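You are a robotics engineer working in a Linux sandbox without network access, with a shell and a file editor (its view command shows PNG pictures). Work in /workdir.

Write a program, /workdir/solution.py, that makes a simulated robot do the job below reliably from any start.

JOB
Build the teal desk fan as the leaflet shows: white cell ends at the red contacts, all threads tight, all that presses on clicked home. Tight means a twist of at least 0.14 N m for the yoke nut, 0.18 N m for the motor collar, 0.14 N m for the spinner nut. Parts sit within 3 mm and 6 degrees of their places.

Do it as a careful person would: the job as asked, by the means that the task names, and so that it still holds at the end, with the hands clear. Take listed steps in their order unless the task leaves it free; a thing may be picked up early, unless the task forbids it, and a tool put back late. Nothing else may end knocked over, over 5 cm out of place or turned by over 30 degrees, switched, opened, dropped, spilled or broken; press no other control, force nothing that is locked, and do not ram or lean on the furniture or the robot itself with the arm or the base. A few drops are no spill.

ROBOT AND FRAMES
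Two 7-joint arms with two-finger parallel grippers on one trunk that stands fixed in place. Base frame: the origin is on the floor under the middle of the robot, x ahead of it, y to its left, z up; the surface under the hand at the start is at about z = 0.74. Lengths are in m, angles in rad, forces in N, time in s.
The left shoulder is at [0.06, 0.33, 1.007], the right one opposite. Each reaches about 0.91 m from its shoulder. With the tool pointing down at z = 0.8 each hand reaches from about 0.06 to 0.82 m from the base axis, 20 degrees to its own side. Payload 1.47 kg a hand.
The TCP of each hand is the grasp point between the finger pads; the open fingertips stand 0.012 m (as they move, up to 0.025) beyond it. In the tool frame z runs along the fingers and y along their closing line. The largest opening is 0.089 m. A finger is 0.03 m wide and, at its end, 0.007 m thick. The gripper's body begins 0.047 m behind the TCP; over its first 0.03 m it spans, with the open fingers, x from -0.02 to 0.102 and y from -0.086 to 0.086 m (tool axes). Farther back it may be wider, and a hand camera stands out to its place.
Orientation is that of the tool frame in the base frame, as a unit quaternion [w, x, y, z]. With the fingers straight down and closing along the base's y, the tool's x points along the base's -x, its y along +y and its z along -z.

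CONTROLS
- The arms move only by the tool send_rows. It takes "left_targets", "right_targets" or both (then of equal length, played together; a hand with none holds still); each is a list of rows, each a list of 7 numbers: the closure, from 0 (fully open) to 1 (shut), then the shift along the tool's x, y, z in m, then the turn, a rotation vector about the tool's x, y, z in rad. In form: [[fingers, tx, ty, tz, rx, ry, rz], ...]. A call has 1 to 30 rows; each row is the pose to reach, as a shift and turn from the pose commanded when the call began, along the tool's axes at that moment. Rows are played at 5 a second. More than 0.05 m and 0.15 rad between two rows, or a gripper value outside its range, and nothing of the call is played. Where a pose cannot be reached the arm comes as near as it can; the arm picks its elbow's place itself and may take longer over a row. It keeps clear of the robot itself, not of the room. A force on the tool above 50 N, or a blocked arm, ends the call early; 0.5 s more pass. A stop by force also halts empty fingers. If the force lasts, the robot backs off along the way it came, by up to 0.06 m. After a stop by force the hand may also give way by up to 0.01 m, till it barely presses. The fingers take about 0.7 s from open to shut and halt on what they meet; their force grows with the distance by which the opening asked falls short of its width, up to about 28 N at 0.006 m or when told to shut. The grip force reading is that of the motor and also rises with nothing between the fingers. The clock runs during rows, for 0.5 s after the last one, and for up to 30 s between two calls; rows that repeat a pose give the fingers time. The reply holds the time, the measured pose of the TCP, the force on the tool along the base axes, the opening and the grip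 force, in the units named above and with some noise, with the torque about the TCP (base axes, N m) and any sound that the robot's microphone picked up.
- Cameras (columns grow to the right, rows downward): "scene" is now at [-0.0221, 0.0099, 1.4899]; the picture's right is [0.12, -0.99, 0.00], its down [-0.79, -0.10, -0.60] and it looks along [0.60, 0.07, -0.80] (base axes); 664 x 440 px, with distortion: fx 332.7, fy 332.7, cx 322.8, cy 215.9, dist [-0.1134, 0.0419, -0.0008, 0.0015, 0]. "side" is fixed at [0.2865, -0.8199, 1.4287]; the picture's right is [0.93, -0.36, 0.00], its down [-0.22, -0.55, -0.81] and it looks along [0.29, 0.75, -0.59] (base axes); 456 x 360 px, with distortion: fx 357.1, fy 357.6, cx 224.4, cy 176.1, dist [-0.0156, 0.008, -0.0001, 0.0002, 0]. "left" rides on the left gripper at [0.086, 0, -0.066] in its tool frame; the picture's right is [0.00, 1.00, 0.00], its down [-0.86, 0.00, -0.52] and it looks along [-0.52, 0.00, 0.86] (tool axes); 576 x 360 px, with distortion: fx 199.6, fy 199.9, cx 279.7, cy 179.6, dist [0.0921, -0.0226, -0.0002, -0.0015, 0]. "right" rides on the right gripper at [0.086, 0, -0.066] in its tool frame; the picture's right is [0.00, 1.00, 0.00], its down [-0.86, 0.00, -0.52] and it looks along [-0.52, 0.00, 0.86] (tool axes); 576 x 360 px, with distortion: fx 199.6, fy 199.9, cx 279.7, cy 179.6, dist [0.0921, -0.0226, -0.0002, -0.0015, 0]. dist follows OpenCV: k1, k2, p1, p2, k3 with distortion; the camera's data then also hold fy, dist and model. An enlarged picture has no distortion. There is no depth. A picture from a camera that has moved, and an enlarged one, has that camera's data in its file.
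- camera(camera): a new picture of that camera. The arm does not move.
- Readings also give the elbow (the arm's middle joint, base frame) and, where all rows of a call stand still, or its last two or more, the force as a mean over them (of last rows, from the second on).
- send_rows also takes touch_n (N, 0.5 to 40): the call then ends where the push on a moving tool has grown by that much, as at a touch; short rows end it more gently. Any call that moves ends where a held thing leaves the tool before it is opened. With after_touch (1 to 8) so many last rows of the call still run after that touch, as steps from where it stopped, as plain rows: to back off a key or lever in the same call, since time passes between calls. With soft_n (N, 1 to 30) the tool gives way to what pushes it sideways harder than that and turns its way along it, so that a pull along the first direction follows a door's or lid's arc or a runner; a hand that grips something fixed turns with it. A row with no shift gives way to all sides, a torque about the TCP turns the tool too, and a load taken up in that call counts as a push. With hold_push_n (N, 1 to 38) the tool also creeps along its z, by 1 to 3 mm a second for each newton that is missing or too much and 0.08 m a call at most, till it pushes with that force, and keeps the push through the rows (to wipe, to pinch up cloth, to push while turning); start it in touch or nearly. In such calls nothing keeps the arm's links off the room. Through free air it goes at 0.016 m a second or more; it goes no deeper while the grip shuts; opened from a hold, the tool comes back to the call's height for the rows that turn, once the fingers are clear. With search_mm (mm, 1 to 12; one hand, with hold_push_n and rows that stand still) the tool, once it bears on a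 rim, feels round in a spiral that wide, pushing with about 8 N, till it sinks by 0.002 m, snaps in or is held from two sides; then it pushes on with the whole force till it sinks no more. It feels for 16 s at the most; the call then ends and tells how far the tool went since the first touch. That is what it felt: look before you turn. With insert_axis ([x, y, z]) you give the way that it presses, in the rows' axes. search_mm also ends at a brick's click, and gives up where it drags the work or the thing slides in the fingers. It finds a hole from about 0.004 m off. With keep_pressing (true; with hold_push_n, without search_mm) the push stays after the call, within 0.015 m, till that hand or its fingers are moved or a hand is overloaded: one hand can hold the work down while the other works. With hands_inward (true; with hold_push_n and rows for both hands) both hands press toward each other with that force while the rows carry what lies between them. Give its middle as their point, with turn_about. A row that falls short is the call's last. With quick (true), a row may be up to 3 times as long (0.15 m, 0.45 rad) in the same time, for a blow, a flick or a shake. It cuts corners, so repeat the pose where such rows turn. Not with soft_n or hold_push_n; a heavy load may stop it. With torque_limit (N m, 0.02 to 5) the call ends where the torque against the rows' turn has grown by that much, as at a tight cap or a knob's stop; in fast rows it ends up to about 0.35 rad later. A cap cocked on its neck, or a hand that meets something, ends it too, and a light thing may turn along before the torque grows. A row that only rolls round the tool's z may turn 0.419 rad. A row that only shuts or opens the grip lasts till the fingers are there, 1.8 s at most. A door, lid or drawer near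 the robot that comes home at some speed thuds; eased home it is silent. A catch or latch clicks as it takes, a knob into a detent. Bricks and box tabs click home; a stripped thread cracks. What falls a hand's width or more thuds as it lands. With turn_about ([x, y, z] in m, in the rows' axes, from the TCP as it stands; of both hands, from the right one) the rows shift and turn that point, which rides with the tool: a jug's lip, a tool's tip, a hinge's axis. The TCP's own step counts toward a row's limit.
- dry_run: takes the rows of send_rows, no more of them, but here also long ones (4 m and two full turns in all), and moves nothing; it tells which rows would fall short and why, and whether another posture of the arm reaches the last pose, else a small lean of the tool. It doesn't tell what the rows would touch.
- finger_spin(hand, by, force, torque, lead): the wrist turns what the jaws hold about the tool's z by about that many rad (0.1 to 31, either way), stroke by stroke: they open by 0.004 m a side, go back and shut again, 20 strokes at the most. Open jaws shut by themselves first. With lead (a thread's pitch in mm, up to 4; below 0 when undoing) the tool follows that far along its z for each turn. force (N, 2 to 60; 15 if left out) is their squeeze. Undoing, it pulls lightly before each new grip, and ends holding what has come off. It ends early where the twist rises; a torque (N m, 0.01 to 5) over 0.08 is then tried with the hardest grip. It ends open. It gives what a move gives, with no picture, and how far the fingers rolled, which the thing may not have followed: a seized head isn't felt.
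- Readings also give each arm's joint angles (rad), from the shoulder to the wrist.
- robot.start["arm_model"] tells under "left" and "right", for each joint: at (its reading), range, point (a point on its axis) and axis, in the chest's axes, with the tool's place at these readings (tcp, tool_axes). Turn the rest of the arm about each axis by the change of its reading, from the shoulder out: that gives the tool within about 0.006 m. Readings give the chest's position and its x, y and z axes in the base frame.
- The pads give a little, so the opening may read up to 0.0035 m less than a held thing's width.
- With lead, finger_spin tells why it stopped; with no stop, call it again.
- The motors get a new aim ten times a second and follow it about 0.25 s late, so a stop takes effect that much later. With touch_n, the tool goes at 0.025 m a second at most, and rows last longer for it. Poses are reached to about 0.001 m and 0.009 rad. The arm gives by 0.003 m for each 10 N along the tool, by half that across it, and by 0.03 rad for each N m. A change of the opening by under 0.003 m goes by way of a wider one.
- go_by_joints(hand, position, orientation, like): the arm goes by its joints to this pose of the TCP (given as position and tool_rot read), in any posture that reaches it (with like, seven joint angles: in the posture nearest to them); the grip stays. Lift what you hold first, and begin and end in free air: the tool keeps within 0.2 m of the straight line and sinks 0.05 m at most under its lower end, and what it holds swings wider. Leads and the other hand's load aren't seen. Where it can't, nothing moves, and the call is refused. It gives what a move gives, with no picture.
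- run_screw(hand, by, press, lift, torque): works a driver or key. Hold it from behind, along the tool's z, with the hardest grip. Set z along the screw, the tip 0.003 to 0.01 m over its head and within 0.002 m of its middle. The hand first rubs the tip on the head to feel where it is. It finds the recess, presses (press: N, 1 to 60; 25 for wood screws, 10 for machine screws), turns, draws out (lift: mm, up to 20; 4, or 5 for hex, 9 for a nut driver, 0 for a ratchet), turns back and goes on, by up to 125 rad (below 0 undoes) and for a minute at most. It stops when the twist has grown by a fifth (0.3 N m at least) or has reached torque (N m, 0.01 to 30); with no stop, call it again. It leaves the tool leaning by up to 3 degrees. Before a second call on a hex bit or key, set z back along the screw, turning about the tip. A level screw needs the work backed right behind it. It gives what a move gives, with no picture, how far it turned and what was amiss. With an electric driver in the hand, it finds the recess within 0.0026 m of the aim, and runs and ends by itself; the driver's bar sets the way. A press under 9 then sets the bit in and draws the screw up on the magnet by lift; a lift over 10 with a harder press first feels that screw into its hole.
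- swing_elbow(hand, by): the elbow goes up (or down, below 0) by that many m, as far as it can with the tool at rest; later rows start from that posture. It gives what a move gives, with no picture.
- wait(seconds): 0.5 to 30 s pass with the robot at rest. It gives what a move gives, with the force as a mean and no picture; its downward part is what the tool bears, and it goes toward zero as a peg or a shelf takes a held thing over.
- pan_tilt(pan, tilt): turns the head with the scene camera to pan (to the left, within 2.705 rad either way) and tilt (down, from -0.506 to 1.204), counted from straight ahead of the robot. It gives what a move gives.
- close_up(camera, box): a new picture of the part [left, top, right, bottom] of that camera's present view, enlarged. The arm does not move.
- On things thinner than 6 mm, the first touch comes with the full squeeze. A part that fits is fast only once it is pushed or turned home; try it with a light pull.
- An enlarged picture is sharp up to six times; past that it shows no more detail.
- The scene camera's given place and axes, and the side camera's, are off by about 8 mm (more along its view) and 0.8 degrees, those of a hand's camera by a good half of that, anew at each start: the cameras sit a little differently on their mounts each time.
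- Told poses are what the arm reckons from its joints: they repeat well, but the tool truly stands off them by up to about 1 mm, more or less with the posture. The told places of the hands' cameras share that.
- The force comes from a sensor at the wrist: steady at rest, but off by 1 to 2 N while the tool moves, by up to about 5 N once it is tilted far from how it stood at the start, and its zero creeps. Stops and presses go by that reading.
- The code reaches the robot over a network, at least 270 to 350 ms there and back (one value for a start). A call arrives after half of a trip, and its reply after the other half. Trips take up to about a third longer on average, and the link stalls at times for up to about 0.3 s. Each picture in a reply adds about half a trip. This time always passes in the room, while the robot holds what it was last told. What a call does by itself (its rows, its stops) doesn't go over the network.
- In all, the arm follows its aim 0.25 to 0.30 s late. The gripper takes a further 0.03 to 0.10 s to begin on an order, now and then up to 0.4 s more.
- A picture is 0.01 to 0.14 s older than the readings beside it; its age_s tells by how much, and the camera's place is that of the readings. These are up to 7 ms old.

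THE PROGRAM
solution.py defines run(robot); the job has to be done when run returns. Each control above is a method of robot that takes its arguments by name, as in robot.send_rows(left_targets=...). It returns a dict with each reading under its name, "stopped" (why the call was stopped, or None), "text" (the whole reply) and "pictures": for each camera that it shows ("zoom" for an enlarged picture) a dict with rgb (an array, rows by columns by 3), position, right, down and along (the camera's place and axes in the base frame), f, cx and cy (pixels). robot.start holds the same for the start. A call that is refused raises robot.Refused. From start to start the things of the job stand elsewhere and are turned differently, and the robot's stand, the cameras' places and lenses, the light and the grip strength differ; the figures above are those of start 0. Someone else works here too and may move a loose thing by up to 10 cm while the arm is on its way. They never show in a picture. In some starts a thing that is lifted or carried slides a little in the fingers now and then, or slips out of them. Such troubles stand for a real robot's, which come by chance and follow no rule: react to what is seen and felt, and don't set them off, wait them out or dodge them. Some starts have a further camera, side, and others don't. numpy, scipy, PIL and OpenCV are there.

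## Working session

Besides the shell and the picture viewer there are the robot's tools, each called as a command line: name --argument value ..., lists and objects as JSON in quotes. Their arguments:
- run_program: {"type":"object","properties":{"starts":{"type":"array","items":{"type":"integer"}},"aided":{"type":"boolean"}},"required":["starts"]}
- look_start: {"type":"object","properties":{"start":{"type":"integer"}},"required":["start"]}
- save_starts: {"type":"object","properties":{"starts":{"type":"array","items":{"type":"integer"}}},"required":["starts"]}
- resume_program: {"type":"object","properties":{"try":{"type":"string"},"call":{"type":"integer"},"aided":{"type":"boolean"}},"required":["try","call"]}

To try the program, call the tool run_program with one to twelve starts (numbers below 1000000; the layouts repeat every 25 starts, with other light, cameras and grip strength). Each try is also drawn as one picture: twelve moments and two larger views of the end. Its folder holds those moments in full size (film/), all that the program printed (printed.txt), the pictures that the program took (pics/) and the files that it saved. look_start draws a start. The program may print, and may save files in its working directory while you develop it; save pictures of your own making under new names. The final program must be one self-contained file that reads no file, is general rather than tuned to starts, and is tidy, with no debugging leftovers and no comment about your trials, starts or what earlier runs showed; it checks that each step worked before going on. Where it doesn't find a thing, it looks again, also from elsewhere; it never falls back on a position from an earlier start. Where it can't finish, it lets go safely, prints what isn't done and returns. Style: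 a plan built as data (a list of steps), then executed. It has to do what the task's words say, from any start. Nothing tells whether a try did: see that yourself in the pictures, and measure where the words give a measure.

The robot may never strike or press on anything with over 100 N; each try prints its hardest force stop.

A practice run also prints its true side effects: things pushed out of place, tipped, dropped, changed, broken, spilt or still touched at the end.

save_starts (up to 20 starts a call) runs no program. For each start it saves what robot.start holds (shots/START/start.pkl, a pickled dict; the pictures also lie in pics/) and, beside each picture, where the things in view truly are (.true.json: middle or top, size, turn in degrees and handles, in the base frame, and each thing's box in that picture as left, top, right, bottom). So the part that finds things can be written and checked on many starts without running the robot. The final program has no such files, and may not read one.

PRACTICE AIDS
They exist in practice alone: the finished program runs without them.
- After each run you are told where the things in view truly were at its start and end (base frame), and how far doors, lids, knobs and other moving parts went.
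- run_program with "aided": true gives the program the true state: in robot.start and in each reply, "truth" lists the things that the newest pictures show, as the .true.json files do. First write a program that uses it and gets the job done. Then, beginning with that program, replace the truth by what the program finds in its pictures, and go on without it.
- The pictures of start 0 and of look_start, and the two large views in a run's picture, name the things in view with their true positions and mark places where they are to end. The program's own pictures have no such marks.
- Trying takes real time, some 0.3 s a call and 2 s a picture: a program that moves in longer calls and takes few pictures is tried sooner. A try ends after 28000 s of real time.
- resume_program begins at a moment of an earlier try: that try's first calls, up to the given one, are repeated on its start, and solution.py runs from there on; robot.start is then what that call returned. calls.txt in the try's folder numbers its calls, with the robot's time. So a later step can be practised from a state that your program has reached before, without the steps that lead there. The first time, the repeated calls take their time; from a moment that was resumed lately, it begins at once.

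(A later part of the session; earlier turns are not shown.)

```bash
cd /workdir/src; cat grips.py eyes.py
```

```text
# --------------------------------------------------------------------------
# Ways to take hold of the parts
# --------------------------------------------------------------------------

@dataclass(frozen=True)
class Grip:
    """The fingers close on width round the place at, their tips as low as tip (mm, in the part's frame).

    turns are the sides (degrees) on which the hand's camera may be.
    """
    width: float
    tip: float
    turns: tuple = (0,)
    at: tuple = (0, 0)
    cost: float = 0.0

    def tool(self, turn, lean=0.0):
        """The tool's pose in the part's frame."""
        heel = 11.5 * np.clip(lean / 0.6, -1, 1)
        height = self.tip + (15.5 - abs(heel)) * abs(math.sin(lean))
        tips = tool_down(self.at[0] * MM, self.at[1] * MM, height * MM, math.radians(turn), lean)
        return tips @ pose((heel * MM, 0, -fingertip(self.width * MM)))


EVERY_SIDE = tuple(range(0, 360, 15))

FITTING_GRIPS = {
    BASE: [Grip(73.3, 12.5, (90, 270), (0, -4))],
    WEIGHT: [Grip(64, 10.5, (0,)), Grip(12, 12, (90,), cost=0.5)],
    CELL: [Grip(18.4, 3.5, (0, 180))],
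    BOARD: [Grip(49.7, 15, (90,)), Grip(21.2, 7, (0,), cost=1.0)],
    SHELL: [Grip(8, 33.5, EVERY_SIDE, (0, 14))],
    KNOB: [Grip(20, 3)],
    YOKE: [Grip(8, 68, (90, 270), (76, 0))],
    NUT: [Grip(30, 5)],
    DRUM: [Grip(38, 7, (90,)), Grip(38, 7, (60, 75, 105, 120), cost=0.5), Grip(38, 7, (0, 30, 150), cost=1.0)],
    CLIP: [Grip(31, 4, (0, 180), (6, 0))],
    MOTOR: [Grip(22, 17.5, (90,))],
    COLLAR: [Grip(46.3, 4)],
    IMPELLER: [Grip(26, 12.7, (0, 18, 36, 54))],
    SPINNER: [Grip(22.4, 2.5)],
    GRILLE: [Grip(42.2, 25)],
    CAP: [Grip(38, 6.5)],
}

FETCHING_GRIPS = {
    **FITTING_GRIPS,
    WEIGHT: [Grip(12, 3, (90,)), Grip(64, 3, (0,), cost=0.3)],
    CELL: [Grip(18.4, tip, (0, 180), (x, 0), abs(x) / 20 + tip / 5) for x in (0, -12, 12, -24, 24) for tip in (3.5, 6.5)],
    BOARD: [Grip(49.7, 12, (90,)), Grip(21.2, 3, (0,)), Grip(5.9, 20, EVERY_SIDE[::2], (22, 0), 2.0)],
    YOKE: [Grip(8, 55, (90, 270), (76, 0)), Grip(26, 55, (0, 180), (76, 0), cost=0.3)],
    DRUM: [Grip(38, 6, EVERY_SIDE[:12])],
    CLIP: [Grip(12.8, 2.5, (90,)), Grip(31, 2.5, (0,))],
    MOTOR: [Grip(22, 4, (90,)), Grip(28, 4, (0, 15, 30, 150, 165)), Grip(5.9, 38, EVERY_SIDE[:12:2], cost=2.0)],
    CAP: [Grip(38, 2.5)],
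}

LEANS = np.radians((-33, -24, -14, 0, 15, 26, 33, 38, 42, 46, 53))
SKEWS = (-45, -38, -30, -22, -15, -7, 0, 7, 15, 22, 30, 38, 45)
RIGHTING_LEANS = np.radians((-33, 57))
HELD_BY_A_ROUND = (BOARD, SHELL, DRUM, IMPELLER)
HANDLES = {YOKE: (1, 2), BOARD: (0, 1, 4, 5), MOTOR: (0, 2), COLLAR: (1,)}


@dataclass
class Grasp:
    """hold is the part's pose in the tool's frame. The fingers may meet it up to slack sooner than at width."""
    arm: Arm
    part: Part
    tool: np.ndarray
    hold: np.ndarray
    width: float
    cost: float
    slack: float = 0.0
    gap: float = OPEN
    near: bool = False

    @property
    def depth(self):
        """How far the hand must draw back for its fingertips to be clear of the part."""
        return fingertip(self.width) - apply(self.hold, self.part.shape.corners)[:, 2].min()

    def resembles(self, other):
        apart = norm(rotvec(inv(self.tool) @ other.tool)) + 30 * norm((self.tool - other.tool)[:3, 3]) if other.part is self.part else 1
        return other.arm is self.arm and apart < 0.7

    @property
    def lookout(self):
        return backed(self.tool, max(self.depth + 0.035, 0.9 * self.part.shape.radius + 0.01))


def named_grasps(arm, part, grips, leans=(0.0,), skews=(0,)):
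    """The grasps that grips stand for. With a skew (degrees) the closing fingers turn the part into line."""
    for grip, lean, skew in itertools.product(grips, leans, skews):
        if abs(skew) > 7 and not 8 < grip.width < 25:
            continue
        slack = 0.7 * MM * abs(skew) if part.shape.period else 0.0
        for turn in grip.turns:
            tool, hold = grip.tool(turn + skew, lean), inv(grip.tool(turn, lean))
            for T in likenesses(part.shape, part.pose):
                yield Grasp(arm, part, T @ tool, hold, grip.width * MM, grip.cost + max(2 * lean, -4 * lean) + abs(skew) / 10, slack)


def toppled_grasps(arm, part, leans, skews=(0,)):
    """Grasps whose closing line is the axis about which the part has fallen over, or askew to that (degrees)."""
    top, shape = part.pose[:3, 2], part.shape
    if shape.period:
        lines = [line * k for line in part.pose[:3, :2].T for k in BOTH if abs(line[2]) < 0.72]
    elif abs(top[2]) < 0.9:
        lines = [np.cross(top, UP) / norm(top[:2]) * k for k in BOTH]
    else:
        lines = [T[:3, 0] for T in likenesses(shape, part.pose)]
    handles = [shape.solids[k] for k in HANDLES.get(shape, (0,))]
    for solid, line, lean, skew in itertools.product(handles, lines, leans, skews):
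        slant = pose(rotvec=(0 if skew else math.asin(line[2]), 0, 0))
        frame = flat(yaw=math.atan2(-line[0], line[1]) + math.radians(skew)) @ slant
        whole = apply(inv(frame) @ part.pose, shape.corners)
        corners = whole if skew else apply(inv(frame) @ part.pose, solid.corners)
        (x, y, z), (_, span, height) = (corners.min(0) + corners.max(0)) / 2, np.ptp(corners, axis=0)
        width = min(span, *np.ptp(solid.corners, axis=0)) if skew else span
        floor, shallow = whole[:, 2].min(), [(7 - height / 2 / MM, 2.5)] * (part.fallen and bool(shape.period))
        for depth, cost in [(12, 0.0), (3, 1.0)] + shallow:
            grip = Grip(width / MM, max(2.5, (z - floor) / MM - depth))
            tool = frame @ flat(x, y, floor) @ grip.tool(0, lean)
            cost += abs(lean) + abs(line[2]) + 2 * bool(skew) + 2 * (width < 7 * MM)
            if not skew or solid is handles[0]:
                yield Grasp(arm, part, tool, inv(tool) @ part.pose, width, cost, span - width)


def righting_grasps(arm, part):
    """Grasps with which a toppled part can be turned back by a quarter turn."""
    for grasp in toppled_grasps(arm, part, RIGHTING_LEANS) if toppled(part.pose) else ():
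        if grasp.tool[:3, 2] @ part.pose[:3, 2] < 0 or part.pose[2, 2] < -0.8:
            yield grasp


def fetching_grasps(arm, part, awkward):
    """Grasps by which a part can be moved. The awkward ones are askew, or near an edge of the fingers."""
    grasps = []
    if not toppled(part.pose):
        skews = (0,) if not awkward else SKEWS if part.shape.period else (0, -7, 7)
        grasps += named_grasps(arm, part, FETCHING_GRIPS[part.shape], LEANS, skews)
    if toppled(part.pose) or awkward and part.fallen and part.shape in TOPPLED:
        grasps += toppled_grasps(arm, part, LEANS, (0, 90, -25, 25, -55, 55) if awkward else (0,))
    shifts = [pose((11 * MM * k, 0, 0)) for k in BOTH if awkward]
    return grasps + [replace(grasp, tool=grasp.tool @ shift, hold=inv(shift) @ grasp.hold, cost=grasp.cost + 1)
                     for grasp in grasps if abs(lean_of(grasp.tool)) < 0.01 for shift in shifts]


# --------------------------------------------------------------------------
# Looking: the survey of the bench, close looks, and the hand cameras' mounts
# --------------------------------------------------------------------------

LIKELY = 0.55
AGREED = 0.5
CONVINCING = 1.3
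MOUNT_SPREAD = (5 * MM, 5 * MM, 8 * MM, 0.012, 0.012, 0.012)


def plausibility(sight):
    """Where it fits about as well either way, a part is taken to stand upright."""
    return sight.score - 0.05 * toppled(sight.pose)


class Cone:
    """What a camera sees within some pixels of its picture; without these, everything."""

    def __init__(self, picture=None, pixels=None):
        self.eye, self.walls = np.zeros(3), np.zeros((0, 3))
        if picture:
            hull = cv2.convexHull(pixels)[:, 0]
            rays = np.c_[(hull - picture.centre) / picture.f, np.ones(len(hull))] @ picture.camera[:3, :3].T
            self.eye, self.walls = picture.camera[:3, 3], np.cross(rays, np.roll(rays, -1, 0))

    def within(self, places, rise=0.0):
        return places[np.all((places + UP * rise - self.eye) @ self.walls.T > 0, 1)]


class Eyes:
    def __init__(self, robot, world):
        self.robot, self.world = robot, world
        self.scene = Camera(robot, "scene")
        self.survey_view, self.landmarks, self.noted = None, [], None

    def find_bench(self):
        """Finds the leaflet and, by it, the bench."""
        self.robot.pan_tilt(pan=0.0, tilt=0.9)
        picture = self.scene.photo()
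        start = search(LEAFLET, picture, grid((0.85, 0, TABLE_Z), 0.25, 0.01), yaws=(-0.05, 0, 0.05), keep=1)[0]
        self.world.leaflet.pose = fit(LEAFLET, [picture], start, on_level(LEAFLET), 0.02).pose
        picture.screen(LEAFLET, self.world.leaflet.pose)
        places = grid(apply(self.world.leaflet.pose, (-0.22, 0, 0)), 0.1, 0.01)
        start = search(BENCH, picture, places, yaws=(-0.02, 0, 0.02), keep=1)[0]
        self.world.bench = fit(BENCH, [picture], start, on_level(BENCH), 0.02).pose

    def check_leaflet(self):
        """Measures the leaflet's place anew, with what has been learnt about the scene camera."""
        leaflet = self.world.leaflet
        picture = self.scene.photo(bounds(LEAFLET, leaflet.pose, 0.03))
        sight = fit(LEAFLET, [picture], leaflet.pose, on_level(LEAFLET), 0.02)
        sight = fit(LEAFLET, [picture], sight.pose, on_level(LEAFLET), 0.012)
        trace("leaflet", "", sight.agreement, sight.values * 1000, sight, picture, LEAFLET)
        if sight.agreement > AGREED - 0.05:
            leaflet.pose, leaflet.doubt = sight.pose, 3 * MM

    def overview(self):
        """The whole bench as the scene camera shows it."""
        corners = [[(x + i, y + k, z) for i in (0, 0.42) for k in (0, 0.42) for z in (0, 0.03)]
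                   for x in (-0.42, -0.02) for y in (-0.6, -0.21, 0.18)]
        tiles = [self.scene.enlarge(apply(self.world.bench, tile)) for tile in corners]
        return Picture(mosaic(tiles), self.scene.correction, self.scene.cast)

    def survey(self):
        """Looks over the whole bench for all parts."""
        picture = self.overview()
        self.survey_view = picture.view()
        for part in self.world.parts.values():
            part.pose = None
        self.sort_out(picture, list(self.world.parts.values()))
        for part in self.world.standing([self.world.leaflet]):
            part.pixel, part.doubt = picture.project(part.middle), 0.012

    def changes(self):
        """Cones round what looks different to the scene camera than at the last call."""
        picture = self.scene.photo()
        before, self.noted = self.noted, np.sqrt(picture.smooth + 10).astype(np.float16)
        change = np.linalg.norm(np.float32(self.noted - (self.noted if before is None else before)), axis=2)
        changed = cv2.dilate(np.uint8(change > max(0.7, 8 * np.median(change))), np.ones((7, 7)))
        outlines = cv2.findContours(changed, cv2.RETR_EXTERNAL, cv2.CHAIN_APPROX_SIMPLE)[0]
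        trace("CHANGES", float(np.median(change)) * 10, [(*cv2.boundingRect(o), cv2.contourArea(o)) for o in outlines], picture, change)
        return tuple(Cone(picture, outline) for outline in outlines if cv2.contourArea(outline) > 80)

    def candidates(self, part, picture, places):
        """What could be a lost part that lies any way on the mat, best first."""
        view = picture.view()
        for other in self.world.standing():
            view.screen(other.shape, other.pose)
        sights = [sight for rest in rests(part.shape) for sight in sightings(part.shape, view, places, rest, 3)]
        return sorted(sights, key=lambda sight: -plausibility(sight))

    def on_mat(self, part, pictures, centre, radius, cone):
        """Looks in two pictures for a lost part on the mat; tells whether both show it in the same place."""
        places = cone.within(grid((*centre[:2], TABLE_Z), radius, 1.5 * coarseness(part.shape)), part.shape.middle[2])
        for sight in self.candidates(part, pictures[0], places)[:3] if len(places) else ():
            trace("on mat", part.name, sight.score, sight.agreement, apply(sight.pose, part.shape.middle), tilt_of(sight.pose), sight, pictures[0], part.shape)
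            if sight.score > LIKELY + 0.05 and sight.agreement > AGREED - 0.05:
                part.pose, part.doubt, part.unsure = sight.pose, 2 * MM, True
                other = self.spot(part, pictures[1], 6 * MM)
                if other.score > LIKELY + 0.05 and norm(apply(other.pose, part.shape.middle) - part.middle) < 2.5 * MM:
                    return True
                part.pose = None
        return False

    def on_things(self, part, pictures, centre, radius, cone):
        """Looks in two pictures for a lost part that rests on other things; tells whether they show it."""
        shape, views = part.shape, [picture.view(cluttered=True) for picture in pictures]
        for other, view in itertools.product(self.world.standing(), views):
            view.screen(other.shape, other.pose)
        tolerance = max(shape.radius / 8, 2 * MM)
        places = cone.within(self.world.nooks(shape, grid((*centre[:2], TABLE_Z), radius, 1.5 * tolerance), 1.5 * tolerance))
        for sight in search_freely(shape, views, places, tolerance, functools.partial(self.world.possible, shape))[:1]:
            trace("on things", part.name, sight.score, sight.agreement, sight.share, apply(sight.pose, shape.middle), tilt_of(sight.pose), sight, views[0], shape)
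            if sight.score + sight.agreement > CONVINCING - 0.05 * part.searches:
                part.pose, part.doubt, part.aslant, part.fallen = sight.pose, MM, True, True
        return part.pose is not None

    def sort_out(self, picture, wanted):
        """Gives the wanted parts the likeliest of what the picture shows, the large ones first."""
        picture.screen(LEAFLET, self.world.leaflet.pose)
        large = [part for part in wanted if part.shape.radius > 0.05 or part.shape in (CELL, RACK)]
        for group in [[part] for part in large] + [[part for part in wanted if part not in large]]:
            seen = {shape: sightings(shape, picture, self.world.places(1.5 * coarseness(shape)), keep=2 + 4 * (len(group) > 1))
                    for shape in {part.shape for part in group}}
            while group:
                rated = [(score(part.shape, picture, sight), part, sight) for part in group for sight in seen[part.shape]]
                value, part, sight = max(rated, key=lambda item: item[0], default=(0, None, None))
                if value < (0.42 if part and part.shape in (CELL, RACK) else LIKELY):
                    break
                part.pose = sight.pose
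                picture.screen(part.shape, part.pose)
                group = [other for other in group if other is not part]
                trace("seen", part.name, value, sight, picture, part.shape)
        for part in wanted:
            if part.shape is CELL and part.pose is not None and self.world.on_rack(part.pose):
                ray = picture.camera[:3, 3] - part.middle
                part.pose, part.aslant = shifted(part.pose, ray * RACK_FLOOR / ray[2]), True

    def settle(self, part, T, doubt=0.0):
        """Notes a well measured pose, and corrects by it what only the scene camera has seen."""
        moved = part.pose is None or norm(T[:2, 3] - part.pose[:2, 3]) > 2 * part.doubt + 5 * MM
        part.pose, part.doubt = T, doubt
        pixel, part.pixel = part.pixel, None
        if pixel is None or moved:
            return
        self.landmarks.append((pixel, part.middle))
        pixels, points = (np.array(x) for x in zip(*self.landmarks))
        view = self.survey_view

        def misses(x):
            seen = view.pixels(apply(inv(view.told @ nudge(x)), points))
            return np.r_[(seen - pixels).ravel() / 1.5, x / (0.008, 0.008, 0.012, 0.014, 0.014, 0.014)]

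        self.scene.correction = nudge(least_squares(misses, np.zeros(6), loss="soft_l1", x_scale=0.01).x)
        view.camera = view.told @ self.scene.correction
        for other in self.world.standing():
            if other.pixel is not None:
                ray = view.camera[:3, :3] @ np.r_[(other.pixel - view.centre) / view.f, 1]
                middle = view.camera[:3, 3] + ray * (other.middle[2] - view.camera[2, 3]) / ray[2]
                other.pose = shifted(other.pose, middle - other.middle)
                other.doubt = min(other.doubt, 2 * MM + 0.02 * np.linalg.norm(points - middle, axis=1).min())

    def among_others(self, part, picture):
        """The picture, with the well known things near a part noted in it."""
        view = picture.view(cluttered=part.aslant)
        for other in self.world.standing([part]):
            if other.doubt < 5 * MM and other.shape is not RACK and norm(other.middle - part.middle) < 0.25:
                view.screen(other.shape, other.pose)
        return view

    def spot(self, part, picture, radius, any_way=False):
        """Finds a loose part within radius of where it is thought to lie."""
        def rating(sight):
            return plausibility(sight) + 0.06 * sight.pose[:3, 2] @ part.pose[:3, 2]

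        view, shape = self.among_others(part, picture), part.shape
        centre = np.r_[part.middle[:2], TABLE_Z]
        places = grid(centre, radius, 1.5 * coarseness(shape))
        ways = [shifted(part.pose, -centre)] + rests(shape) * any_way
        poses = [T for rest in ways for T in search(shape, view, places, rest, keep=2 + 2 * (radius > 0.04))]
        sight = max((polish(shape, view, T) for T in poses), key=rating)
        if (180, 0) in TOPPLED.get(shape, ()) and (any_way or toppled(sight.pose)):
            other = polish(shape, view, end_for_end(shape, sight.pose, view.camera[:3, 3]))
            sight = max(sight, other, key=lambda end: rating(end) + hollowness(shape, view, end.pose))
        trace("spot", part.name, sight.score, sight, view, shape)
        return sight

    def locate(self, part, picture, start=None):
        """Fits a fitted part's place on its level, where the other parts of the fan may hide it."""
        view, shape, start = picture.view(), part.shape, part.pose if start is None else start
        for other in self.world.fan():
            if other is not part:
                view.screen(other.shape, other.pose)
        sight = fit_widely(shape, view, start, on_level(shape, 2 * MM, 0.025))
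        if sight.agreement < AGREED:
            wider = fit_widely(shape, view, start, on_level(shape, 4 * MM, 0.07))
            sight = max(sight, fit_widely(shape, view, wider.pose, on_level(shape, MM, 0.01)), key=lambda one: one.agreement)
        if sight.doubt[5] > 0.008:
            sight.pose[:3, :3] = start[:3, :3]
        trace("locate", part.name, sight.agreement, sight.share, twist(inv(part.pose) @ sight.pose) * 1000, sight.doubt[5] * 1000, sight, view, shape)
        return sight

    def find_fan(self):
        """Finds the fan with the scene camera."""
        shell = self.world.parts["shell"]
        part = shell if shell.fitted else self.world.parts["base"]
        picture, centre = self.overview(), np.r_[part.middle[:2], TABLE_Z]
        for other in self.world.loose():
            picture.screen(other.shape, other.pose)
        places = grid(centre, 0.12, 1.5 * coarseness(part.shape))
        poses = search(part.shape, picture, places, shifted(part.pose, -centre), np.linspace(-0.6, 0.6, 9), 4)
        sight = max((polish(part.shape, picture, T) for T in poses), key=lambda result: result.score)
        trace("fan", part.name, sight.score, twist(inv(part.pose) @ sight.pose) * 1000, sight, picture, part.shape)
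        if sight.score > 0.4:
            self.world.move_fan(part, sight.pose)

    def triangulate(self, part, pictures):
        """Fits the height and slant of a part, too, from pictures taken at different places."""
        views, shape = [self.among_others(part, picture) for picture in pictures], part.shape
        frame = part.pose @ pose(shape.middle)
        ray = views[0].camera[:3, 3] - part.middle
        starts = [shifted(frame @ pose(rotvec=(0, pitch, 0)) @ pose(-shape.middle), ray / ray[2] * rise)
                  for pitch in (-0.2, 0, 0.2) for rise in (-6 * MM, 0, 6 * MM)]
        sight = max((fit_freely(shape, views, T, 3 * MM) for T in starts), key=lambda result: result.agreement)
        trace("triangulate", part.name, sight.agreement, sight.pose[:3, 3] * 1000, tilt_of(sight.pose), sight, views[0], shape)
        return sight

    def glance(self, picture, parts, radius=0.0):
        """Improves the places of those of the parts that a picture shows well."""
        for part in parts:
            in_view = picture.shows(picture.project(bounds(part.shape, part.pose))).all()
            if in_view and picture.grain(part.middle) < 1.3 * MM:
                sight = self.spot(part, picture, max(radius, 1.5 * part.doubt + 4 * MM))
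                if sight.score > 0.7 and sight.share > 0.8:
                    self.settle(part, sight.pose, 1.5 * MM)

    def gauge(self, part, picture):
        """Where a part seems to be, at whatever height, to a camera whose mount is not yet known."""
        sight = self.spot(part, picture, 0.04)
        for rises in (range(-20, 21, 4), (-2, 0, 2)):
            ray = picture.camera[:3, 3] - apply(sight.pose, part.shape.middle)
            poses = (shifted(sight.pose, ray / ray[2] * rise * MM) for rise in rises)
            sight = max((polish(part.shape, picture, T) for T in poses), key=lambda result: result.score)
        trace("gauge", part.name, sight.score, sight.agreement, sight.pose[:3, 3] * 1000)
        return sight

    def calibrate(self, arm, part, pictures):
        """Works out how a hand's camera sits from pictures of one part taken from several sides."""
        sights = [self.gauge(part, picture) for picture in pictures]
        views = [(picture, sight) for picture, sight in zip(pictures, sights) if sight.score > LIKELY]
        if len(views) < 3:
            part.lose()
            raise Trouble(f"the {arm.side} hand's camera does not show the {part.name}")
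        start = raised(views[0][1].pose, TABLE_Z - views[0][1].pose[2, 3])
        marks = bounds(part.shape, np.eye(4))
        spread = np.array([*on_level(part.shape), *MOUNT_SPREAD])

        def placing(x):
            return [inv(picture.told @ nudge(x[6:])) @ start @ nudge(x[:6]) for picture, _ in views]

        def misses(x):
            return np.concatenate([x] + [(picture.pixels(apply(place, marks)) - picture.project(apply(sight.pose, marks))).ravel() / 3
                                         for (picture, sight), place in zip(views, placing(x * spread))])

        rough = least_squares(misses, np.zeros(12), loss="soft_l1").x * spread
        pictures = [picture for picture, _ in views]
        sight_line = np.mean([apply(place, part.shape.middle) for place in placing(rough)], 0)
        guesses = [rough + np.r_[np.zeros(6), sight_line / norm(sight_line) * depth * MM, 0, 0, 0] for depth in range(-4, 5, 2)]
        for _ in range(2):
            results = [(adjust(part.shape, pictures, lambda x: placing(guess + x), spread, 2.5 * MM), guess) for guess in guesses]
            result, guess = max(results, key=lambda item: item[0].agreement)
            agreement, values = result.agreement, guess + result.values
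            guesses = [values]
        trace("calibrate", arm.side, agreement, values[6:] * 1000)
        if agreement < AGREED + 0.05:
            part.lose()
            raise Trouble(f"the pictures of the {part.name} do not agree with each other")
        arm.camera.correction, arm.calibrated = nudge(values[6:]), True
        self.settle(part, start @ nudge(values[:6]))
```

```bash
cd /workdir/src; cat arm.py world.py; cat ../dev/x_flip.py ../dev/x_drop.py ../dev/hooks.py ../dev/build.py
```

```text
# --------------------------------------------------------------------------
# The arms: kinematics, the hand's bulk, moves and cameras
# --------------------------------------------------------------------------

OPEN = 0.0889
DOWN = np.diag([1.0, -1.0, -1.0, 1.0])
UPPER_ARM, FOREARM, WRIST = (0.0525, 0.293), (-0.0775, 0.3425), (-0.076, 0.2469)
STRETCH = 0.6465
ROLL_LIMIT = 2.9


class Trouble(Exception):
    """Something did not go as planned; the step is looked at afresh."""


def fingertip(gap):
    """How far the fingertips stand beyond the TCP."""
    return math.sqrt(0.055 ** 2 - (0.035465 - (OPEN - min(gap, OPEN)) / 2) ** 2) - 0.030039


def tool_down(x, y, z, yaw=0.0, lean=0.0):
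    """A tool pose with the camera on the side of yaw, and the fingers leaning that way."""
    return flat(x, y, z, yaw) @ pose(rotvec=(0, -lean, 0)) @ DOWN


def heading_of(T):
    """The side on which a tool's camera is."""
    return math.atan2(T[0, 1], -T[1, 1])


def lean_of(T):
    return math.atan2(T[2, 0], -T[2, 2])


def backed(T, distance):
    return T @ pose((0, 0, -distance))


@functools.lru_cache(maxsize=None)
def hand_boxes(gap):
    """Lowest and highest corners of boxes that hold the half of the hand on the tool's +y side."""
    pad, tip = gap / 2 / MM, fingertip(gap) / MM
    fingers = [(-15.5, pad, tip - deep, 15.5, pad + thick, tip - shallow)
               for shallow, deep, thick in ((0, 6, 8), (6, 14, 11), (14, 26, 16), (26, 40, 23), (40, 75, 36))]
    body = [(-20, 0, -80, 20, pad + 41, -47), (-40, 0, -160, 40, 60, -77), (-62, 0, -125, 0, 24, -74),
            (60, 0, -95, 106, 26, -47), (0, 0, -160, 112, 28, -80), (-48, 0, -260, 48, 48, -150)]
    return np.array(fingers + body).reshape(-1, 2, 3) * MM


def hand_corners(T, gap):
    corners = np.array([box[pick, [0, 1, 2]] for box in hand_boxes(round(gap, 3))
                        for pick in itertools.product((0, 1), repeat=3)])
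    return apply(T, np.vstack([corners, corners * [1, -1, 1]]))


def box_distance(boxes, points):
    """For each point its distance from the nearest box; below 0 inside."""
    x, y, z = (np.maximum(boxes[:, 0, k, None] - points[:, k], points[:, k] - boxes[:, 1, k, None]) for k in range(3))
    outside = np.sqrt(sum(np.maximum(beyond, 0) ** 2 for beyond in (x, y, z)))
    return (outside + np.minimum(np.maximum(np.maximum(x, y), z), 0)).min(0)


@functools.lru_cache(maxsize=None)
def fingers_shape(gap):
    """The fingers as the hand's camera sees them."""
    return Shape(360, *(Solid(oblong(32, (high[1] - low[1]) / MM, 0, k * (high[1] + low[1]) / 2 / MM),
                              low[2] / MM, high[2] / MM) for low, high in hand_boxes(gap)[:5] for k in BOTH))


class Camera:
    """One of the robot's cameras, with what has been learnt about how it sits."""

    def __init__(self, robot, name):
        self.robot, self.name = robot, name
        self.lens = robot.start["pictures"][name]
        self.cast = colour_cast(self.lens["rgb"])
        self.place = Picture(self.lens).told
        self.correction = np.eye(4)
        self.size = np.array(self.lens["rgb"].shape[1::-1])

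    def box(self, points):
        """The part of the present view that holds the points."""
        local = apply(inv(self.place @ self.correction), points)
        xy = np.clip(local[:, :2] / np.maximum(local[:, 2:], 0.01), -1.5, 1.5)
        square = np.sum(xy ** 2, 1, keepdims=True)
        k1, k2 = self.lens.get("dist", (0, 0))[:2]
        pixels = self.lens["f"] * xy * (1 + k1 * square + k2 * square ** 2) + [self.lens["cx"], self.lens["cy"]]
        half = np.clip(np.ptp(np.clip(pixels, 0, self.size), axis=0) / 2, self.size / 12, self.size / 2)
        middle = np.clip((np.clip(pixels, 0, self.size).min(0) + np.clip(pixels, 0, self.size).max(0)) / 2,
                         half, self.size - half)
        return [int(x) for x in (*(middle - half), *(middle + half))]

    def enlarge(self, points=None):
        box = [0, 0, *map(int, self.size)] if points is None else self.box(points)
        return self.robot.close_up(camera=self.name, box=box)["pictures"]["zoom"]

    def photo(self, points=None):
        picture = Picture(self.enlarge(points), self.correction, self.cast)
        self.place = picture.told
        return picture


class Arm:
    """An arm that is kept with its elbow up, and what its hand holds."""

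    def __init__(self, robot, side):
        self.robot, self.side = robot, side
        self.sign = 1 if side == "left" else -1
        self.shoulder = np.array([0.06, 0.33 * self.sign, 1.007])
        self.rest = tool_down(0.27, 0.33 * self.sign, 1.22)
        self.camera = Camera(robot, side)
        self.mount, self.sounds = np.eye(4), []
        place = self.camera.place
        self.note(robot.start)
        self.mount = inv(self.pose) @ place
        self.aim, self.closure = self.pose, 0.0
        self.calibrated = False
        self.held, self.hold, self.width = None, None, 0.0
        self.free_force, self.free_torque = self.force, self.torque

    def tare(self):
        """Notes what the wrist reads in free air, and starts to listen afresh."""
        self.free_force, self.free_torque, self.sounds = self.force, self.torque, []

    @property
    def push(self):
        """How hard the tool presses down."""
        return self.force[2] - self.free_force[2]

    @property
    def twist(self):
        """How hard the tool twists clockwise, seen from above."""
        return self.torque[2] - self.free_torque[2]

    @property
    def clicked(self):
        return self.sounds[-1:] == ["snap"]

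    @property
    def eased(self):
        """The aim that takes the push off the tool."""
        return raised(self.aim, (self.pose - self.aim)[2, 3])

    def solve(self, T):
        """The joint angles for a tool pose, or None if it is out of comfortable reach."""
        upper, fore = math.hypot(*UPPER_ARM), math.hypot(*FOREARM)
        z, tcp = T[:3, 2], T[:3, 3] - self.shoulder
        front = np.cross(z, np.cross(UP, tcp))
        forward = front = front / norm(front)
        for _ in range(12):
            wrist = tcp - WRIST[1] * z + WRIST[0] * forward
            span = min(norm(wrist), STRETCH)
            if not 0.16 < norm(wrist) < STRETCH + 0.03 or norm(wrist[:2]) < 0.07:
                return None
            azimuth, lean = math.atan2(wrist[1], wrist[0]), math.atan2(norm(wrist[:2]), wrist[2])
            q2 = lean - math.acos((upper ** 2 + span ** 2 - fore ** 2) / (2 * upper * span)) - math.atan2(*UPPER_ARM)
            q24 = lean + math.acos((fore ** 2 + span ** 2 - upper ** 2) / (2 * fore * span)) - math.atan2(*FOREARM)
            along = np.array([math.cos(azimuth) * math.sin(q24), math.sin(azimuth) * math.sin(q24), math.cos(q24)])
            before, forward = forward, along - (along @ z) * z + 1e-3 * math.copysign(1, along @ front) * front
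            forward = forward / math.copysign(norm(forward), forward @ front)
            if norm(forward - before) < 2e-3:
                break
        else:
            return None
        hinge, across = np.cross(forward, z), np.array([-math.sin(azimuth), math.cos(azimuth), 0])
        q5 = math.atan2(np.cross(across, hinge) @ along, across @ hinge)
        q6 = math.atan2(along @ forward, along @ z)
        q7 = math.atan2(-T[:3, 1] @ forward, T[:3, 0] @ forward)
        if span == STRETCH or abs(q7) > ROLL_LIMIT or q24 - q2 > 3.1 or q6 < -1.5 or abs(q2) > 1.9:
            return None
        return np.array([azimuth, q2, 0, q24 - q2, q5, q6, q7]) * [-self.sign, 1, 1, 1, -self.sign, 1, -self.sign]

    def links(self, joints):
        """The tool pose for joint angles, and the places of the elbow and the wrist."""
        rolls = [flat(yaw=-self.sign * angle) for angle in joints[::2]]
        bends = [pose(rotvec=(0, angle, 0)) for angle in joints[1::2]]
        upper, fore, hand = (pose((ahead, 0, up)) for ahead, up in (UPPER_ARM, FOREARM, WRIST))
        elbow = pose(self.shoulder) @ rolls[0] @ bends[0] @ rolls[1] @ upper
        wrist = elbow @ bends[1] @ fore
        return wrist @ rolls[2] @ bends[2] @ hand @ rolls[3] @ flat(yaw=math.pi), elbow[:3, 3], wrist[:3, 3]

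    def note(self, reply):
        w, *xyz = reply[self.side + "_tool_rot"]
        self.pose = pose(reply[self.side + "_position"], Rotation.from_quat([*xyz, w]).as_rotvec())
        self.camera.place = self.pose @ self.mount
        self.gap = reply[self.side + "_finger_gap"]
        self.force = np.array(reply[self.side + "_wrist_force"])
        self.torque = np.array(reply[self.side + "_wrist_torque"])
        self.joints = np.array(reply[self.side + "_joint angles"])
        for line in reply.get("text", "").splitlines():
            if line.startswith("heard"):
                self.sounds += re.findall("snap|pop|crack", line)
        return reply

    def follow(self, *legs, step=0.045, roll=0.4, **options):
        """Moves in straight lines. A leg is a tool pose, or an opening of the fingers."""
        rows, last = [], np.zeros(6)
        for leg in legs:
            if np.isscalar(leg):
                self.closure = float(np.clip(1 - leg / OPEN, 0, 1))
                rows.append([self.closure, *last])
                continue
            goal = twist(inv(self.aim) @ leg)
            turn = roll if norm((goal - last)[:5]) < 1e-6 else min(roll, 0.14)
            count = math.ceil(max(norm((goal - last)[:3]) / step, norm((goal - last)[3:]) / turn, 1) - 1e-6)
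            rows += [[self.closure, *(last + (goal - last) * (k + 1) / count)] for k in range(count)]
            last = goal
        rows = np.array(rows, float)
        reply = self.note(self.robot.send_rows(**{self.side + "_targets": rows.tolist()}, **options))
        reached = twist(inv(self.aim) @ self.pose)
        if reply["stopped"]:
            way = np.linspace(np.vstack([np.zeros(6), rows[:-1, 1:]]), rows[:, 1:], 50).reshape(-1, 6)
            last = way[np.argmin(np.linalg.norm((way - reached) * (1, 1, 1, 0.05, 0.05, 0.05), axis=1))]
        self.aim = self.aim @ nudge(last)
        return reply

    def swing(self, T):
        """Goes to a tool pose by the joints, or in rows along the same way where the robot declines that."""
        x, y, z, w = Rotation.from_matrix(T[:3, :3]).as_quat()
        joints = self.solve(T)
        try:
            reply = self.note(self.robot.go_by_joints(
                hand=self.side, position=T[:3, 3].tolist(), orientation=[float(v) for v in (w, x, y, z)],
                like=joints.tolist()))
        except self.robot.Refused:
            trace("REFUSED", self.joints, joints)
            way = np.linspace(self.joints, joints, int(np.abs(joints - self.joints).max() / 0.3) + 2)
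            for stop in [self.links(q)[0] for q in way[1:-1]] + [T]:
                reply = self.follow(stop)
                if reply["stopped"]:
                    break
            return reply
        self.aim = self.pose if reply["stopped"] else T
        return reply

    def photo(self, points=None):
        picture = self.camera.photo(points)
        self.pose = picture.told @ inv(self.mount)
        picture.screen(fingers_shape(round(self.gap + 2 * MM, 3)), self.pose)
        return picture


# --------------------------------------------------------------------------
# What is where, and how much room the hands have
# --------------------------------------------------------------------------

STOCK = dict(base=BASE, shell=SHELL, drum=DRUM, grille=GRILLE, yoke=YOKE, impeller=IMPELLER,
             cell1=CELL, cell2=CELL, rack=RACK, board=BOARD, collar=COLLAR, motor=MOTOR, spinner=SPINNER,
             nut=NUT, knob1=KNOB, knob2=KNOB, cap=CAP, weight1=WEIGHT, weight2=WEIGHT, clip1=CLIP, clip2=CLIP)
FAR = 0.04


@dataclass(eq=False)
class Part:
    """A thing on the bench. It is aslant if it does not lie on the mat, and unsure if it may lie any way up.

    pixel is where the survey saw it; cones hold what had changed on the bench when it went missing.
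    """
    name: str
    shape: Shape
    pose: np.ndarray = None
    doubt: float = 0.0
    fitted: bool = False
    pixel: np.ndarray = None
    last_seen: np.ndarray = None
    aslant: bool = False
    fallen: bool = False
    unsure: bool = False
    searches: int = 0
    cones: tuple = ()

    def lose(self, near=None):
        self.last_seen = self.middle if near is None else near
        self.pose = self.pixel = None
        self.fitted = self.aslant = self.fallen = self.unsure = False
        self.searches = 0

    @property
    def middle(self):
        return apply(self.pose, self.shape.middle)


def bounds(shape, T, margin=0.0):
    """The corners of a box round a shape."""
    low, high = shape.corners.min(0) - margin, shape.corners.max(0) + margin
    return apply(T, list(itertools.product(*zip(low, high))))


class World:
    def __init__(self):
        self.parts = {name: Part(name, shape) for name, shape in STOCK.items()}
        self.leaflet = Part("leaflet", LEAFLET, doubt=0.015)
        self.bench, self.taken = None, []

    def standing(self, but=()):
        """Everything whose place is known."""
        return [part for part in (self.leaflet, *self.parts.values()) if part.pose is not None and part not in but]

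    def loose(self):
        return [part for part in self.standing() if not part.fitted and part.shape not in (LEAFLET, RACK)]

    def seen_from_afar(self):
        return [part for part in self.standing() if part.pixel is not None]

    def fan(self):
        return [part for part in self.standing() if part.fitted]

    def move_fan(self, part, T):
        """Notes that the fan stands so that this part of it is at T."""
        change = T @ inv(part.pose)
        for other in self.fan():
            other.pose = change @ other.pose

    def on_rack(self, T):
        """Whether a cell at T overlaps the rack."""
        rack = self.parts["rack"].pose
        axis = apply(T, [(x * MM, 0, 0) for x in (-22, 0, 22)])
        return rack is not None and np.all(np.abs(apply(inv(rack), axis)[:, :2]) < RACK.corners.max(0)[:2], 1).any()

    def kit(self, part):
        """A part, and what may be as close to the fingers as it is: for a cell, the rack and what lies in that."""
        if part.shape is not CELL:
            return {part}
        return {part, self.parts["rack"], *(other for other in self.loose() if other.shape is CELL and other.aslant)}

    def places(self, step):
        """A grid over the part of the bench on which things may lie."""
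        xy = np.mgrid[-0.39:0.37:step, -0.58:0.58:step].reshape(2, -1).T
        return apply(self.bench, np.c_[xy, np.zeros(len(xy))])

    def nooks(self, shape, floor, step):
        """Places over a grid on the bench for the middle of a part that rests on or against other things."""
        cloud = np.vstack([apply(thing.pose, thing.shape.cloud) for thing in self.standing([self.leaflet])])
        places = np.vstack([floor + UP * rise for rise in np.arange(5 * MM, cloud[:, 2].max() + shape.radius - TABLE_Z, step)])
        return places[np.isfinite(cKDTree(cloud).query(places, distance_upper_bound=shape.radius)[0])]

    def possible(self, shape, T):
        """Whether a shape at T keeps fairly clear of the bench and of the known things."""
        for thing in self.standing():
            if norm(thing.middle - apply(T, shape.middle)) < thing.shape.radius + shape.radius:
                there = inv(thing.pose) @ T
                if max(thing.shape.holds(apply(there, shape.core)).mean(), shape.holds(apply(inv(there), thing.shape.core)).mean()) > 0.25:
                    return False
        return lowest(shape, T) > TABLE_Z - shape.radius / 7

    def gaps(self, T, boxes, but=(), mirrored=False):
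        """How far boxes (in the frame T) are from each thing that is near."""
        back, near = inv(T), {}
        parts = self.standing(but)
        fold = (lambda points: np.c_[points[:, 0], np.abs(points[:, 1]), points[:, 2]]) if mirrored else np.asarray
        rough = box_distance(boxes, fold(apply(back, [part.middle for part in parts])))
        for part, distance in zip(parts, rough):
            if distance < part.shape.radius + FAR:
                near[part] = box_distance(boxes, fold(apply(back @ part.pose, part.shape.cloud))).min() - part.doubt
        return near

    def room(self, arm, T, gap, but=(), load=None, joints=None):
        """The room round a hand at T, with its arm and what it carries, by thing; None stands for the furniture."""
        near = self.gaps(T, hand_boxes(round(gap, 3)), but, mirrored=True)
        joints = arm.solve(T) if joints is None else joints
        if joints is None:
            return {None: -1.0}
        _, elbow, wrist = arm.links(joints)
        limb, outline = np.linspace(elbow, wrist, 6), hand_corners(T, gap)
        walls = [(BENCH.corners.max(0)[:2] - apply(inv(self.bench), points)[:, :2]).min() - thick
                 for points, thick in ((outline, 0.0), (limb, 0.065))]
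        near[None] = min(*walls, limb[:, 2].min() - TABLE_Z - 0.07, outline[:, 2].min() - TABLE_Z + 2 * MM)
        for part in self.standing(but):
            if np.linalg.norm(limb - part.middle, axis=1).min() < part.shape.radius + 0.1:
                cloud = apply(part.pose, part.shape.cloud[::3])
                near[part] = min(near.get(part, FAR), np.linalg.norm(cloud - limb[:, None], axis=2).min() - 0.065)
        if load is not None:
            shape, hold = load
            box = np.array([[shape.corners.min(0), shape.corners.max(0)]])
            for part, distance in self.gaps(T @ hold, box, but).items():
                near[part] = min(near.get(part, FAR), distance)
            near[None] = min(near[None], bounds(shape, T @ hold)[:, 2].min() - TABLE_Z)
        return near

    def least_room(self, *arguments, **options):
        return min(FAR, *self.room(*arguments, **options).values())

    def free_floor(self, places, but=()):
        """For each place on the bench, how far the nearest thing or edge is."""
        free = (BENCH.corners.max(0)[:2] - np.abs(apply(inv(self.bench), places)[:, :2])).min(1)
        for part in self.standing(but):
            tree = cKDTree(apply(part.pose, part.shape.cloud)[:, :2])
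            free = np.minimum(free, tree.query(places[:, :2])[0] - part.doubt)
        for place in self.taken:
            free = np.minimum(free, np.linalg.norm(places - place, axis=1) - 0.05)
        return free


# flipping exploration (development only)
START = int(os.getcwd().split('start')[-1])


def tip_over(b, part):
    def grasps(arm, part):
        for g in toppled_grasps(arm, part, RIGHTING_LEANS):
            if part.pose[2, 2] > 0.8 or g.tool[:3, 2] @ part.pose[:3, 2] > 0:
                yield g
    part.unsure = False
    arm = b.pick(lambda: b.reachable([part], grasps))
    if not arm:
        b.fetch(part)
        part.unsure = False
        arm = b.pick(lambda: b.reachable([part], grasps))
    lean = max(RIGHTING_LEANS, key=lambda lean: abs(lean - lean_of(arm.pose)))
    b.set_down(arm, b.resting_place(arm, tool_down(0, 0, 0, 0, lean) @ arm.hold))
    return arm


def photos(b, arm, part, label):
    toward = math.atan2(*(part.middle - arm.shoulder)[1::-1])
    for turn, lean in ((0, 0), (1.5, 0), (0, 0.95), (0, -0.55)):
        T = backed(tool_down(*part.middle, toward + turn, lean), 0.06)
        if b.world.least_room(arm, T, OPEN) > 0.012:
            b.travel(arm, T)
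            picture = arm.photo(bounds(part.shape, part.pose, 0.045))
            sight = b.eyes.spot(part, picture, 0.02)
            trace('DATA', part.name, label, sight.score, sight, picture, part.shape)
            if sight.score > 0.7:
                part.pose = sight.pose


def explore(b, step):
    for name in {0: ('nut', 'clip1', 'spinner', 'collar'), 1: ('spinner', 'cap', 'knob1', 'nut'), 2: ('clip1', 'collar', 'cap', 'knob1')}[START % 3]:
        part = b.world.parts[name]
        try:
            trace('=== FLIP', name)
            photos(b, tip_over(b, part), part, 'side')
            photos(b, tip_over(b, part), part, 'inv')
            part.unsure = True
            trace('=== RIGHT', name)
            for _ in range(5):
                if not toppled(part.pose):
                    break
                if not b.stand_up(part):
                    b.fetch(part)
            arm = min(b.arms, key=lambda arm: norm(arm.shoulder - part.middle))
            b.travel(arm, backed(tool_down(*part.middle, 0), 0.06))
            b.look_at(arm, part)
        except Exception as e:
            print(name, repr(e))
            trace('TROUBLE', repr(e))
            for arm in b.arms:
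                if arm.held:
                    b.set_down(arm, b.resting_place(arm))
    b.done.add(step)


Builder.put_in = explore


# drop injection (development only)
DROPS = {76: (2, 3, 4, 5, 6), 79: (8, 9, 11, 13, 14), 81: (15, 16, 17, 18), 84: (7, 10, 12, 20, 21), 85: (6, 9, 14, 15, 18, 21)}
START = int(os.getcwd().split('start')[-1])
DROPPED = set()
_sight_up = Builder.sight_up


def dropping_sight_up(builder, arm, step):
    number = PLAN.index(step)
    if number not in DROPS.get(START, ()) or number in DROPPED:
        return _sight_up(builder, arm, step)
    DROPPED.add(number)
    rng = np.random.default_rng(START * 100 + number)
    host = builder.world.parts[step.host]
    like = builder.placings(arm, step, arm.hold, arm.width, host.pose @ step.place)[0][1]
    view = like @ inv(arm.hold) @ pose((-step.view[0], 0, -step.entry - step.view[1]))
    back = (arm.pose - view)[:3, 3] * (1, 1, 0)
    far = rng.uniform(0, 0.05)
    T = shifted(view, back / norm(back) * far + UP * rng.uniform(0, 0.01))
    while builder.room_now(arm, T) < 0.01:
        T = raised(T, 0.005)
    builder.travel(arm, T)
    trace('INJECTED DROP', arm.held.name, far, (arm.pose @ arm.hold - host.pose @ step.place)[:3, 3] * 1000)
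    arm.follow(min(OPEN, arm.width + 0.008), arm.aim, arm.aim)
    builder.check_hold(arm, dict(stopped='left the tool'))


Builder.sight_up = dropping_sight_up


# ---- development only ----
import os, pickle, time, json, traceback
np.set_printoptions(precision=2, suppress=True, linewidth=200)
DEV = dict(calls=0, clock=0.0, n=0, t0=time.time())
CONFIG = __CONFIG__
LOG = open('log.txt', 'w')


def trace(*a):
    pic = next((x for x in a if isinstance(x, Picture)), None)
    sight = next((x for x in a if isinstance(x, Fit)), None)
    shape = next((x for x in a if isinstance(x, Shape)), None)
    tag = ''
    if a[0] == 'VIEWS':
        DEV['n'] += 1
        tag = f"#{DEV['n']}"
        os.makedirs('fits', exist_ok=True)
        for k, p in enumerate(a[-1]):
            cv2.imwrite(f"fits/{DEV['n']:03d}_views_{a[1]}_{k}.jpg", p.rgb[..., ::-1].astype(np.uint8))
        Saver(open(f"fits/{DEV['n']:03d}_views.pkl", 'wb')).dump(
            (DEV['builder'].world, a[1:5], [dict(rgb=p.rgb.astype(np.uint8), told=p.told, camera=p.camera, f=p.f, centre=p.centre, cast=p.cast,
                                                 fingers=inv(p.screens[0][1])) for p in a[-1]]))
        a = a[:-2]
    if a[0] == 'CHANGES':
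        if any(x[-1] > 80 for x in a[2]) and any(p.pose is None for p in DEV['builder'].world.parts.values()):
            DEV['n'] += 1
            tag = f"#{DEV['n']}"
            os.makedirs('fits', exist_ok=True)
            im = pic.rgb[..., ::-1].astype(np.uint8).copy()
            im[a[-1] > 0.7, 2] = 255
            cv2.imwrite(f"fits/{DEV['n']:03d}_changes.jpg", im)
        a = a[:-1]
    if pic is not None and sight is not None and a[0] != 'seen':
        DEV['n'] += 1
        tag = f"#{DEV['n']}"
        os.makedirs('fits', exist_ok=True)
        im = cv2.resize(pic.rgb[..., ::-1].astype(np.uint8), None, fx=1.5, fy=1.5, interpolation=cv2.INTER_CUBIC)
        view = sight.views[0]
        to_camera = inv(pic.camera) @ sight.pose
        if len(view.points):
            good = (np.abs(view.misses(to_camera)) < 1.5 * max(1, 0.25 * MM / view.grain)) & (view.weight > 0)
            for p, ok in zip(pic.pixels(apply(to_camera, view.points)), good):
                q = ((p + 0.5) * 1.5 - 0.5) * 16
                cv2.circle(im, (int(q[0]), int(q[1])), 12, (0, 255, 255) if ok else (255, 0, 255), -1, cv2.LINE_AA, 4)
        cv2.putText(im, f'{tag} {a[0]} {a[1]}', (4, 16), 0, 0.55, (0, 255, 255), 1)
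        cv2.imwrite(f"fits/{DEV['n']:03d}_{a[0]}_{a[1]}.jpg", im, [1, 92])
        names = {v: k for k, v in globals().items() if isinstance(v, Shape)}
        pickle.dump(dict(rgb=pic.rgb.astype(np.uint8), told=pic.told, camera=pic.camera, f=pic.f, centre=pic.centre, cast=pic.cast,
                         pose=sight.pose, shape=names.get(shape), call=DEV['calls'],
                         screens=[(next((n for s, n in names.items() if s.solids is solids), None), inv(b)) for solids, b in pic.screens],
                         arms=[(x.pose, x.gap) for x in DEV['builder'].arms]),
                    open(f"fits/{DEV['n']:03d}.pkl", 'wb'))
    words = [f'{x:.2f}' if isinstance(x, float) else str(x) for x in a if not isinstance(x, (Picture, Fit, Shape))]
    LOG.write(f"[{DEV['calls']} {DEV['clock']:.0f}s] {' '.join(words)} {tag}\n")
    LOG.flush()


class Counted:
    def __init__(self, robot):
        self.robot, self.Refused = robot, robot.Refused
        self.start = robot.start

    def __getattr__(self, name):
        def call(**kw):
            DEV['calls'] += 1
            if DEV['calls'] > 1400 or time.time() - DEV['t0'] > 3300:
                raise SystemError('too long')
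            reply = getattr(self.robot, name)(**kw)
            DEV['clock'] = reply.get('clock', DEV['clock'])
            DEV['reply'] = reply
            with open('replies.txt', 'a') as f:
                f.write(f"[{DEV['calls']}] {name} {({k: v for k, v in kw.items() if 'targets' not in k})} {[(len(v), np.round(v[-1], 4).tolist()) for k, v in kw.items() if 'targets' in k]}\n{reply['text']}\n")
            if reply.get('truth'):
                DEV['truth'] = reply['truth']
            return reply
        return call


class Saver(pickle.Pickler):
    def persistent_id(self, x):
        if isinstance(x, Counted):
            return 'robot'
        if isinstance(x, Shape):
            return next(k for k, v in globals().items() if v is x)
        if isinstance(x, Step):
            return str(PLAN.index(x))
        if isinstance(x, type) and globals().get(x.__name__) is x:
            return x.__name__
        return None


class Loader(pickle.Unpickler):
    def persistent_load(self, k):
        return DEV['robot'] if k == 'robot' else PLAN[int(k)] if k.isdigit() else globals()[k]


def checkpoint(builder, number):
    view = builder.eyes.survey_view
    if view is not None:
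        view.rgb = view.smooth = view.taken = None
        view.clues, view.screens = {}, []
    Saver(open(f'ck_{number}.pkl', 'wb')).dump((builder.__dict__, number, DEV['calls']))
    trace('CHECKPOINT', number, 'call', DEV['calls'], 'real', round(time.time() - DEV['t0']))


_init, _carry_out, _clear = Builder.__init__, Builder.carry_out, Builder.clear_hands


def dev_init(builder, robot):
    _init(builder, robot)
    DEV['builder'], DEV['first'] = builder, 0
    if CONFIG.get('resume'):
        state, DEV['first'], DEV['calls'] = Loader(open(CONFIG['resume'], 'rb')).load()
        builder.__dict__.update(state)
        DEV['first'] = CONFIG.get('first', DEV['first'])


def dev_carry_out(builder, step):
    number = PLAN.index(step)
    if number < DEV['first']:
        return True
    checkpoint(builder, number)
    if number >= CONFIG.get('until', 99):
        return False
    trace('=== STEP', number, step.title)
    return _carry_out(builder, step)


Builder.__init__, Builder.carry_out = dev_init, dev_carry_out
_run = run


def run(robot):
    DEV['robot'] = Counted(robot)
    if CONFIG.get('resume'):
        DEV['robot'].start = pickle.load(open('/workdir/shots/0/start.pkl', 'rb'))
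    try:
        _run(DEV['robot'])
    except Exception:
        print(traceback.format_exc()[-1200:])
    checkpoint(DEV['builder'], 99)
    print('calls', DEV['calls'], 'real', round(time.time() - DEV['t0']), 'cpu', round(time.process_time()))
import sys,re,ast
# build.py [resume=path] [until=N] [extra=file] | final
FILES=('geom','shape','parts','picture','detect','arm','world','eyes','grips','handler','builder')
src=''.join(open(f'/workdir/src/{f}.py').read() for f in FILES)
if sys.argv[1:]==['final']:
    lines=src.split('\n'); drop=set()
    for node in ast.walk(ast.parse(src)):
        if isinstance(node,ast.Expr) and isinstance(node.value,ast.Call) and getattr(node.value.func,'id','')=='trace':
            drop|=set(range(node.lineno-1,node.end_lineno))
    src='\n'.join(l for i,l in enumerate(lines) if i not in drop)
    src=re.sub(r'\n{4,}','\n\n\n',src)
    assert 'trace' not in src and 'CONFIG' not in src
else:
    cfg={k:(int(v) if v.isdigit() else v) for k,v in (a.split('=') for a in sys.argv[1:])}
    if 'resume' in cfg: cfg['resume']='/workdir/runs/'+cfg['resume']
    src+=open('/workdir/dev/hooks.py').read().replace('__CONFIG__',repr(cfg))
    if 'extra' in cfg: src+=open('/workdir/dev/'+cfg['extra']).read()
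compile(src,'solution.py','exec')
open('/workdir/solution.py','w').write(src)
```

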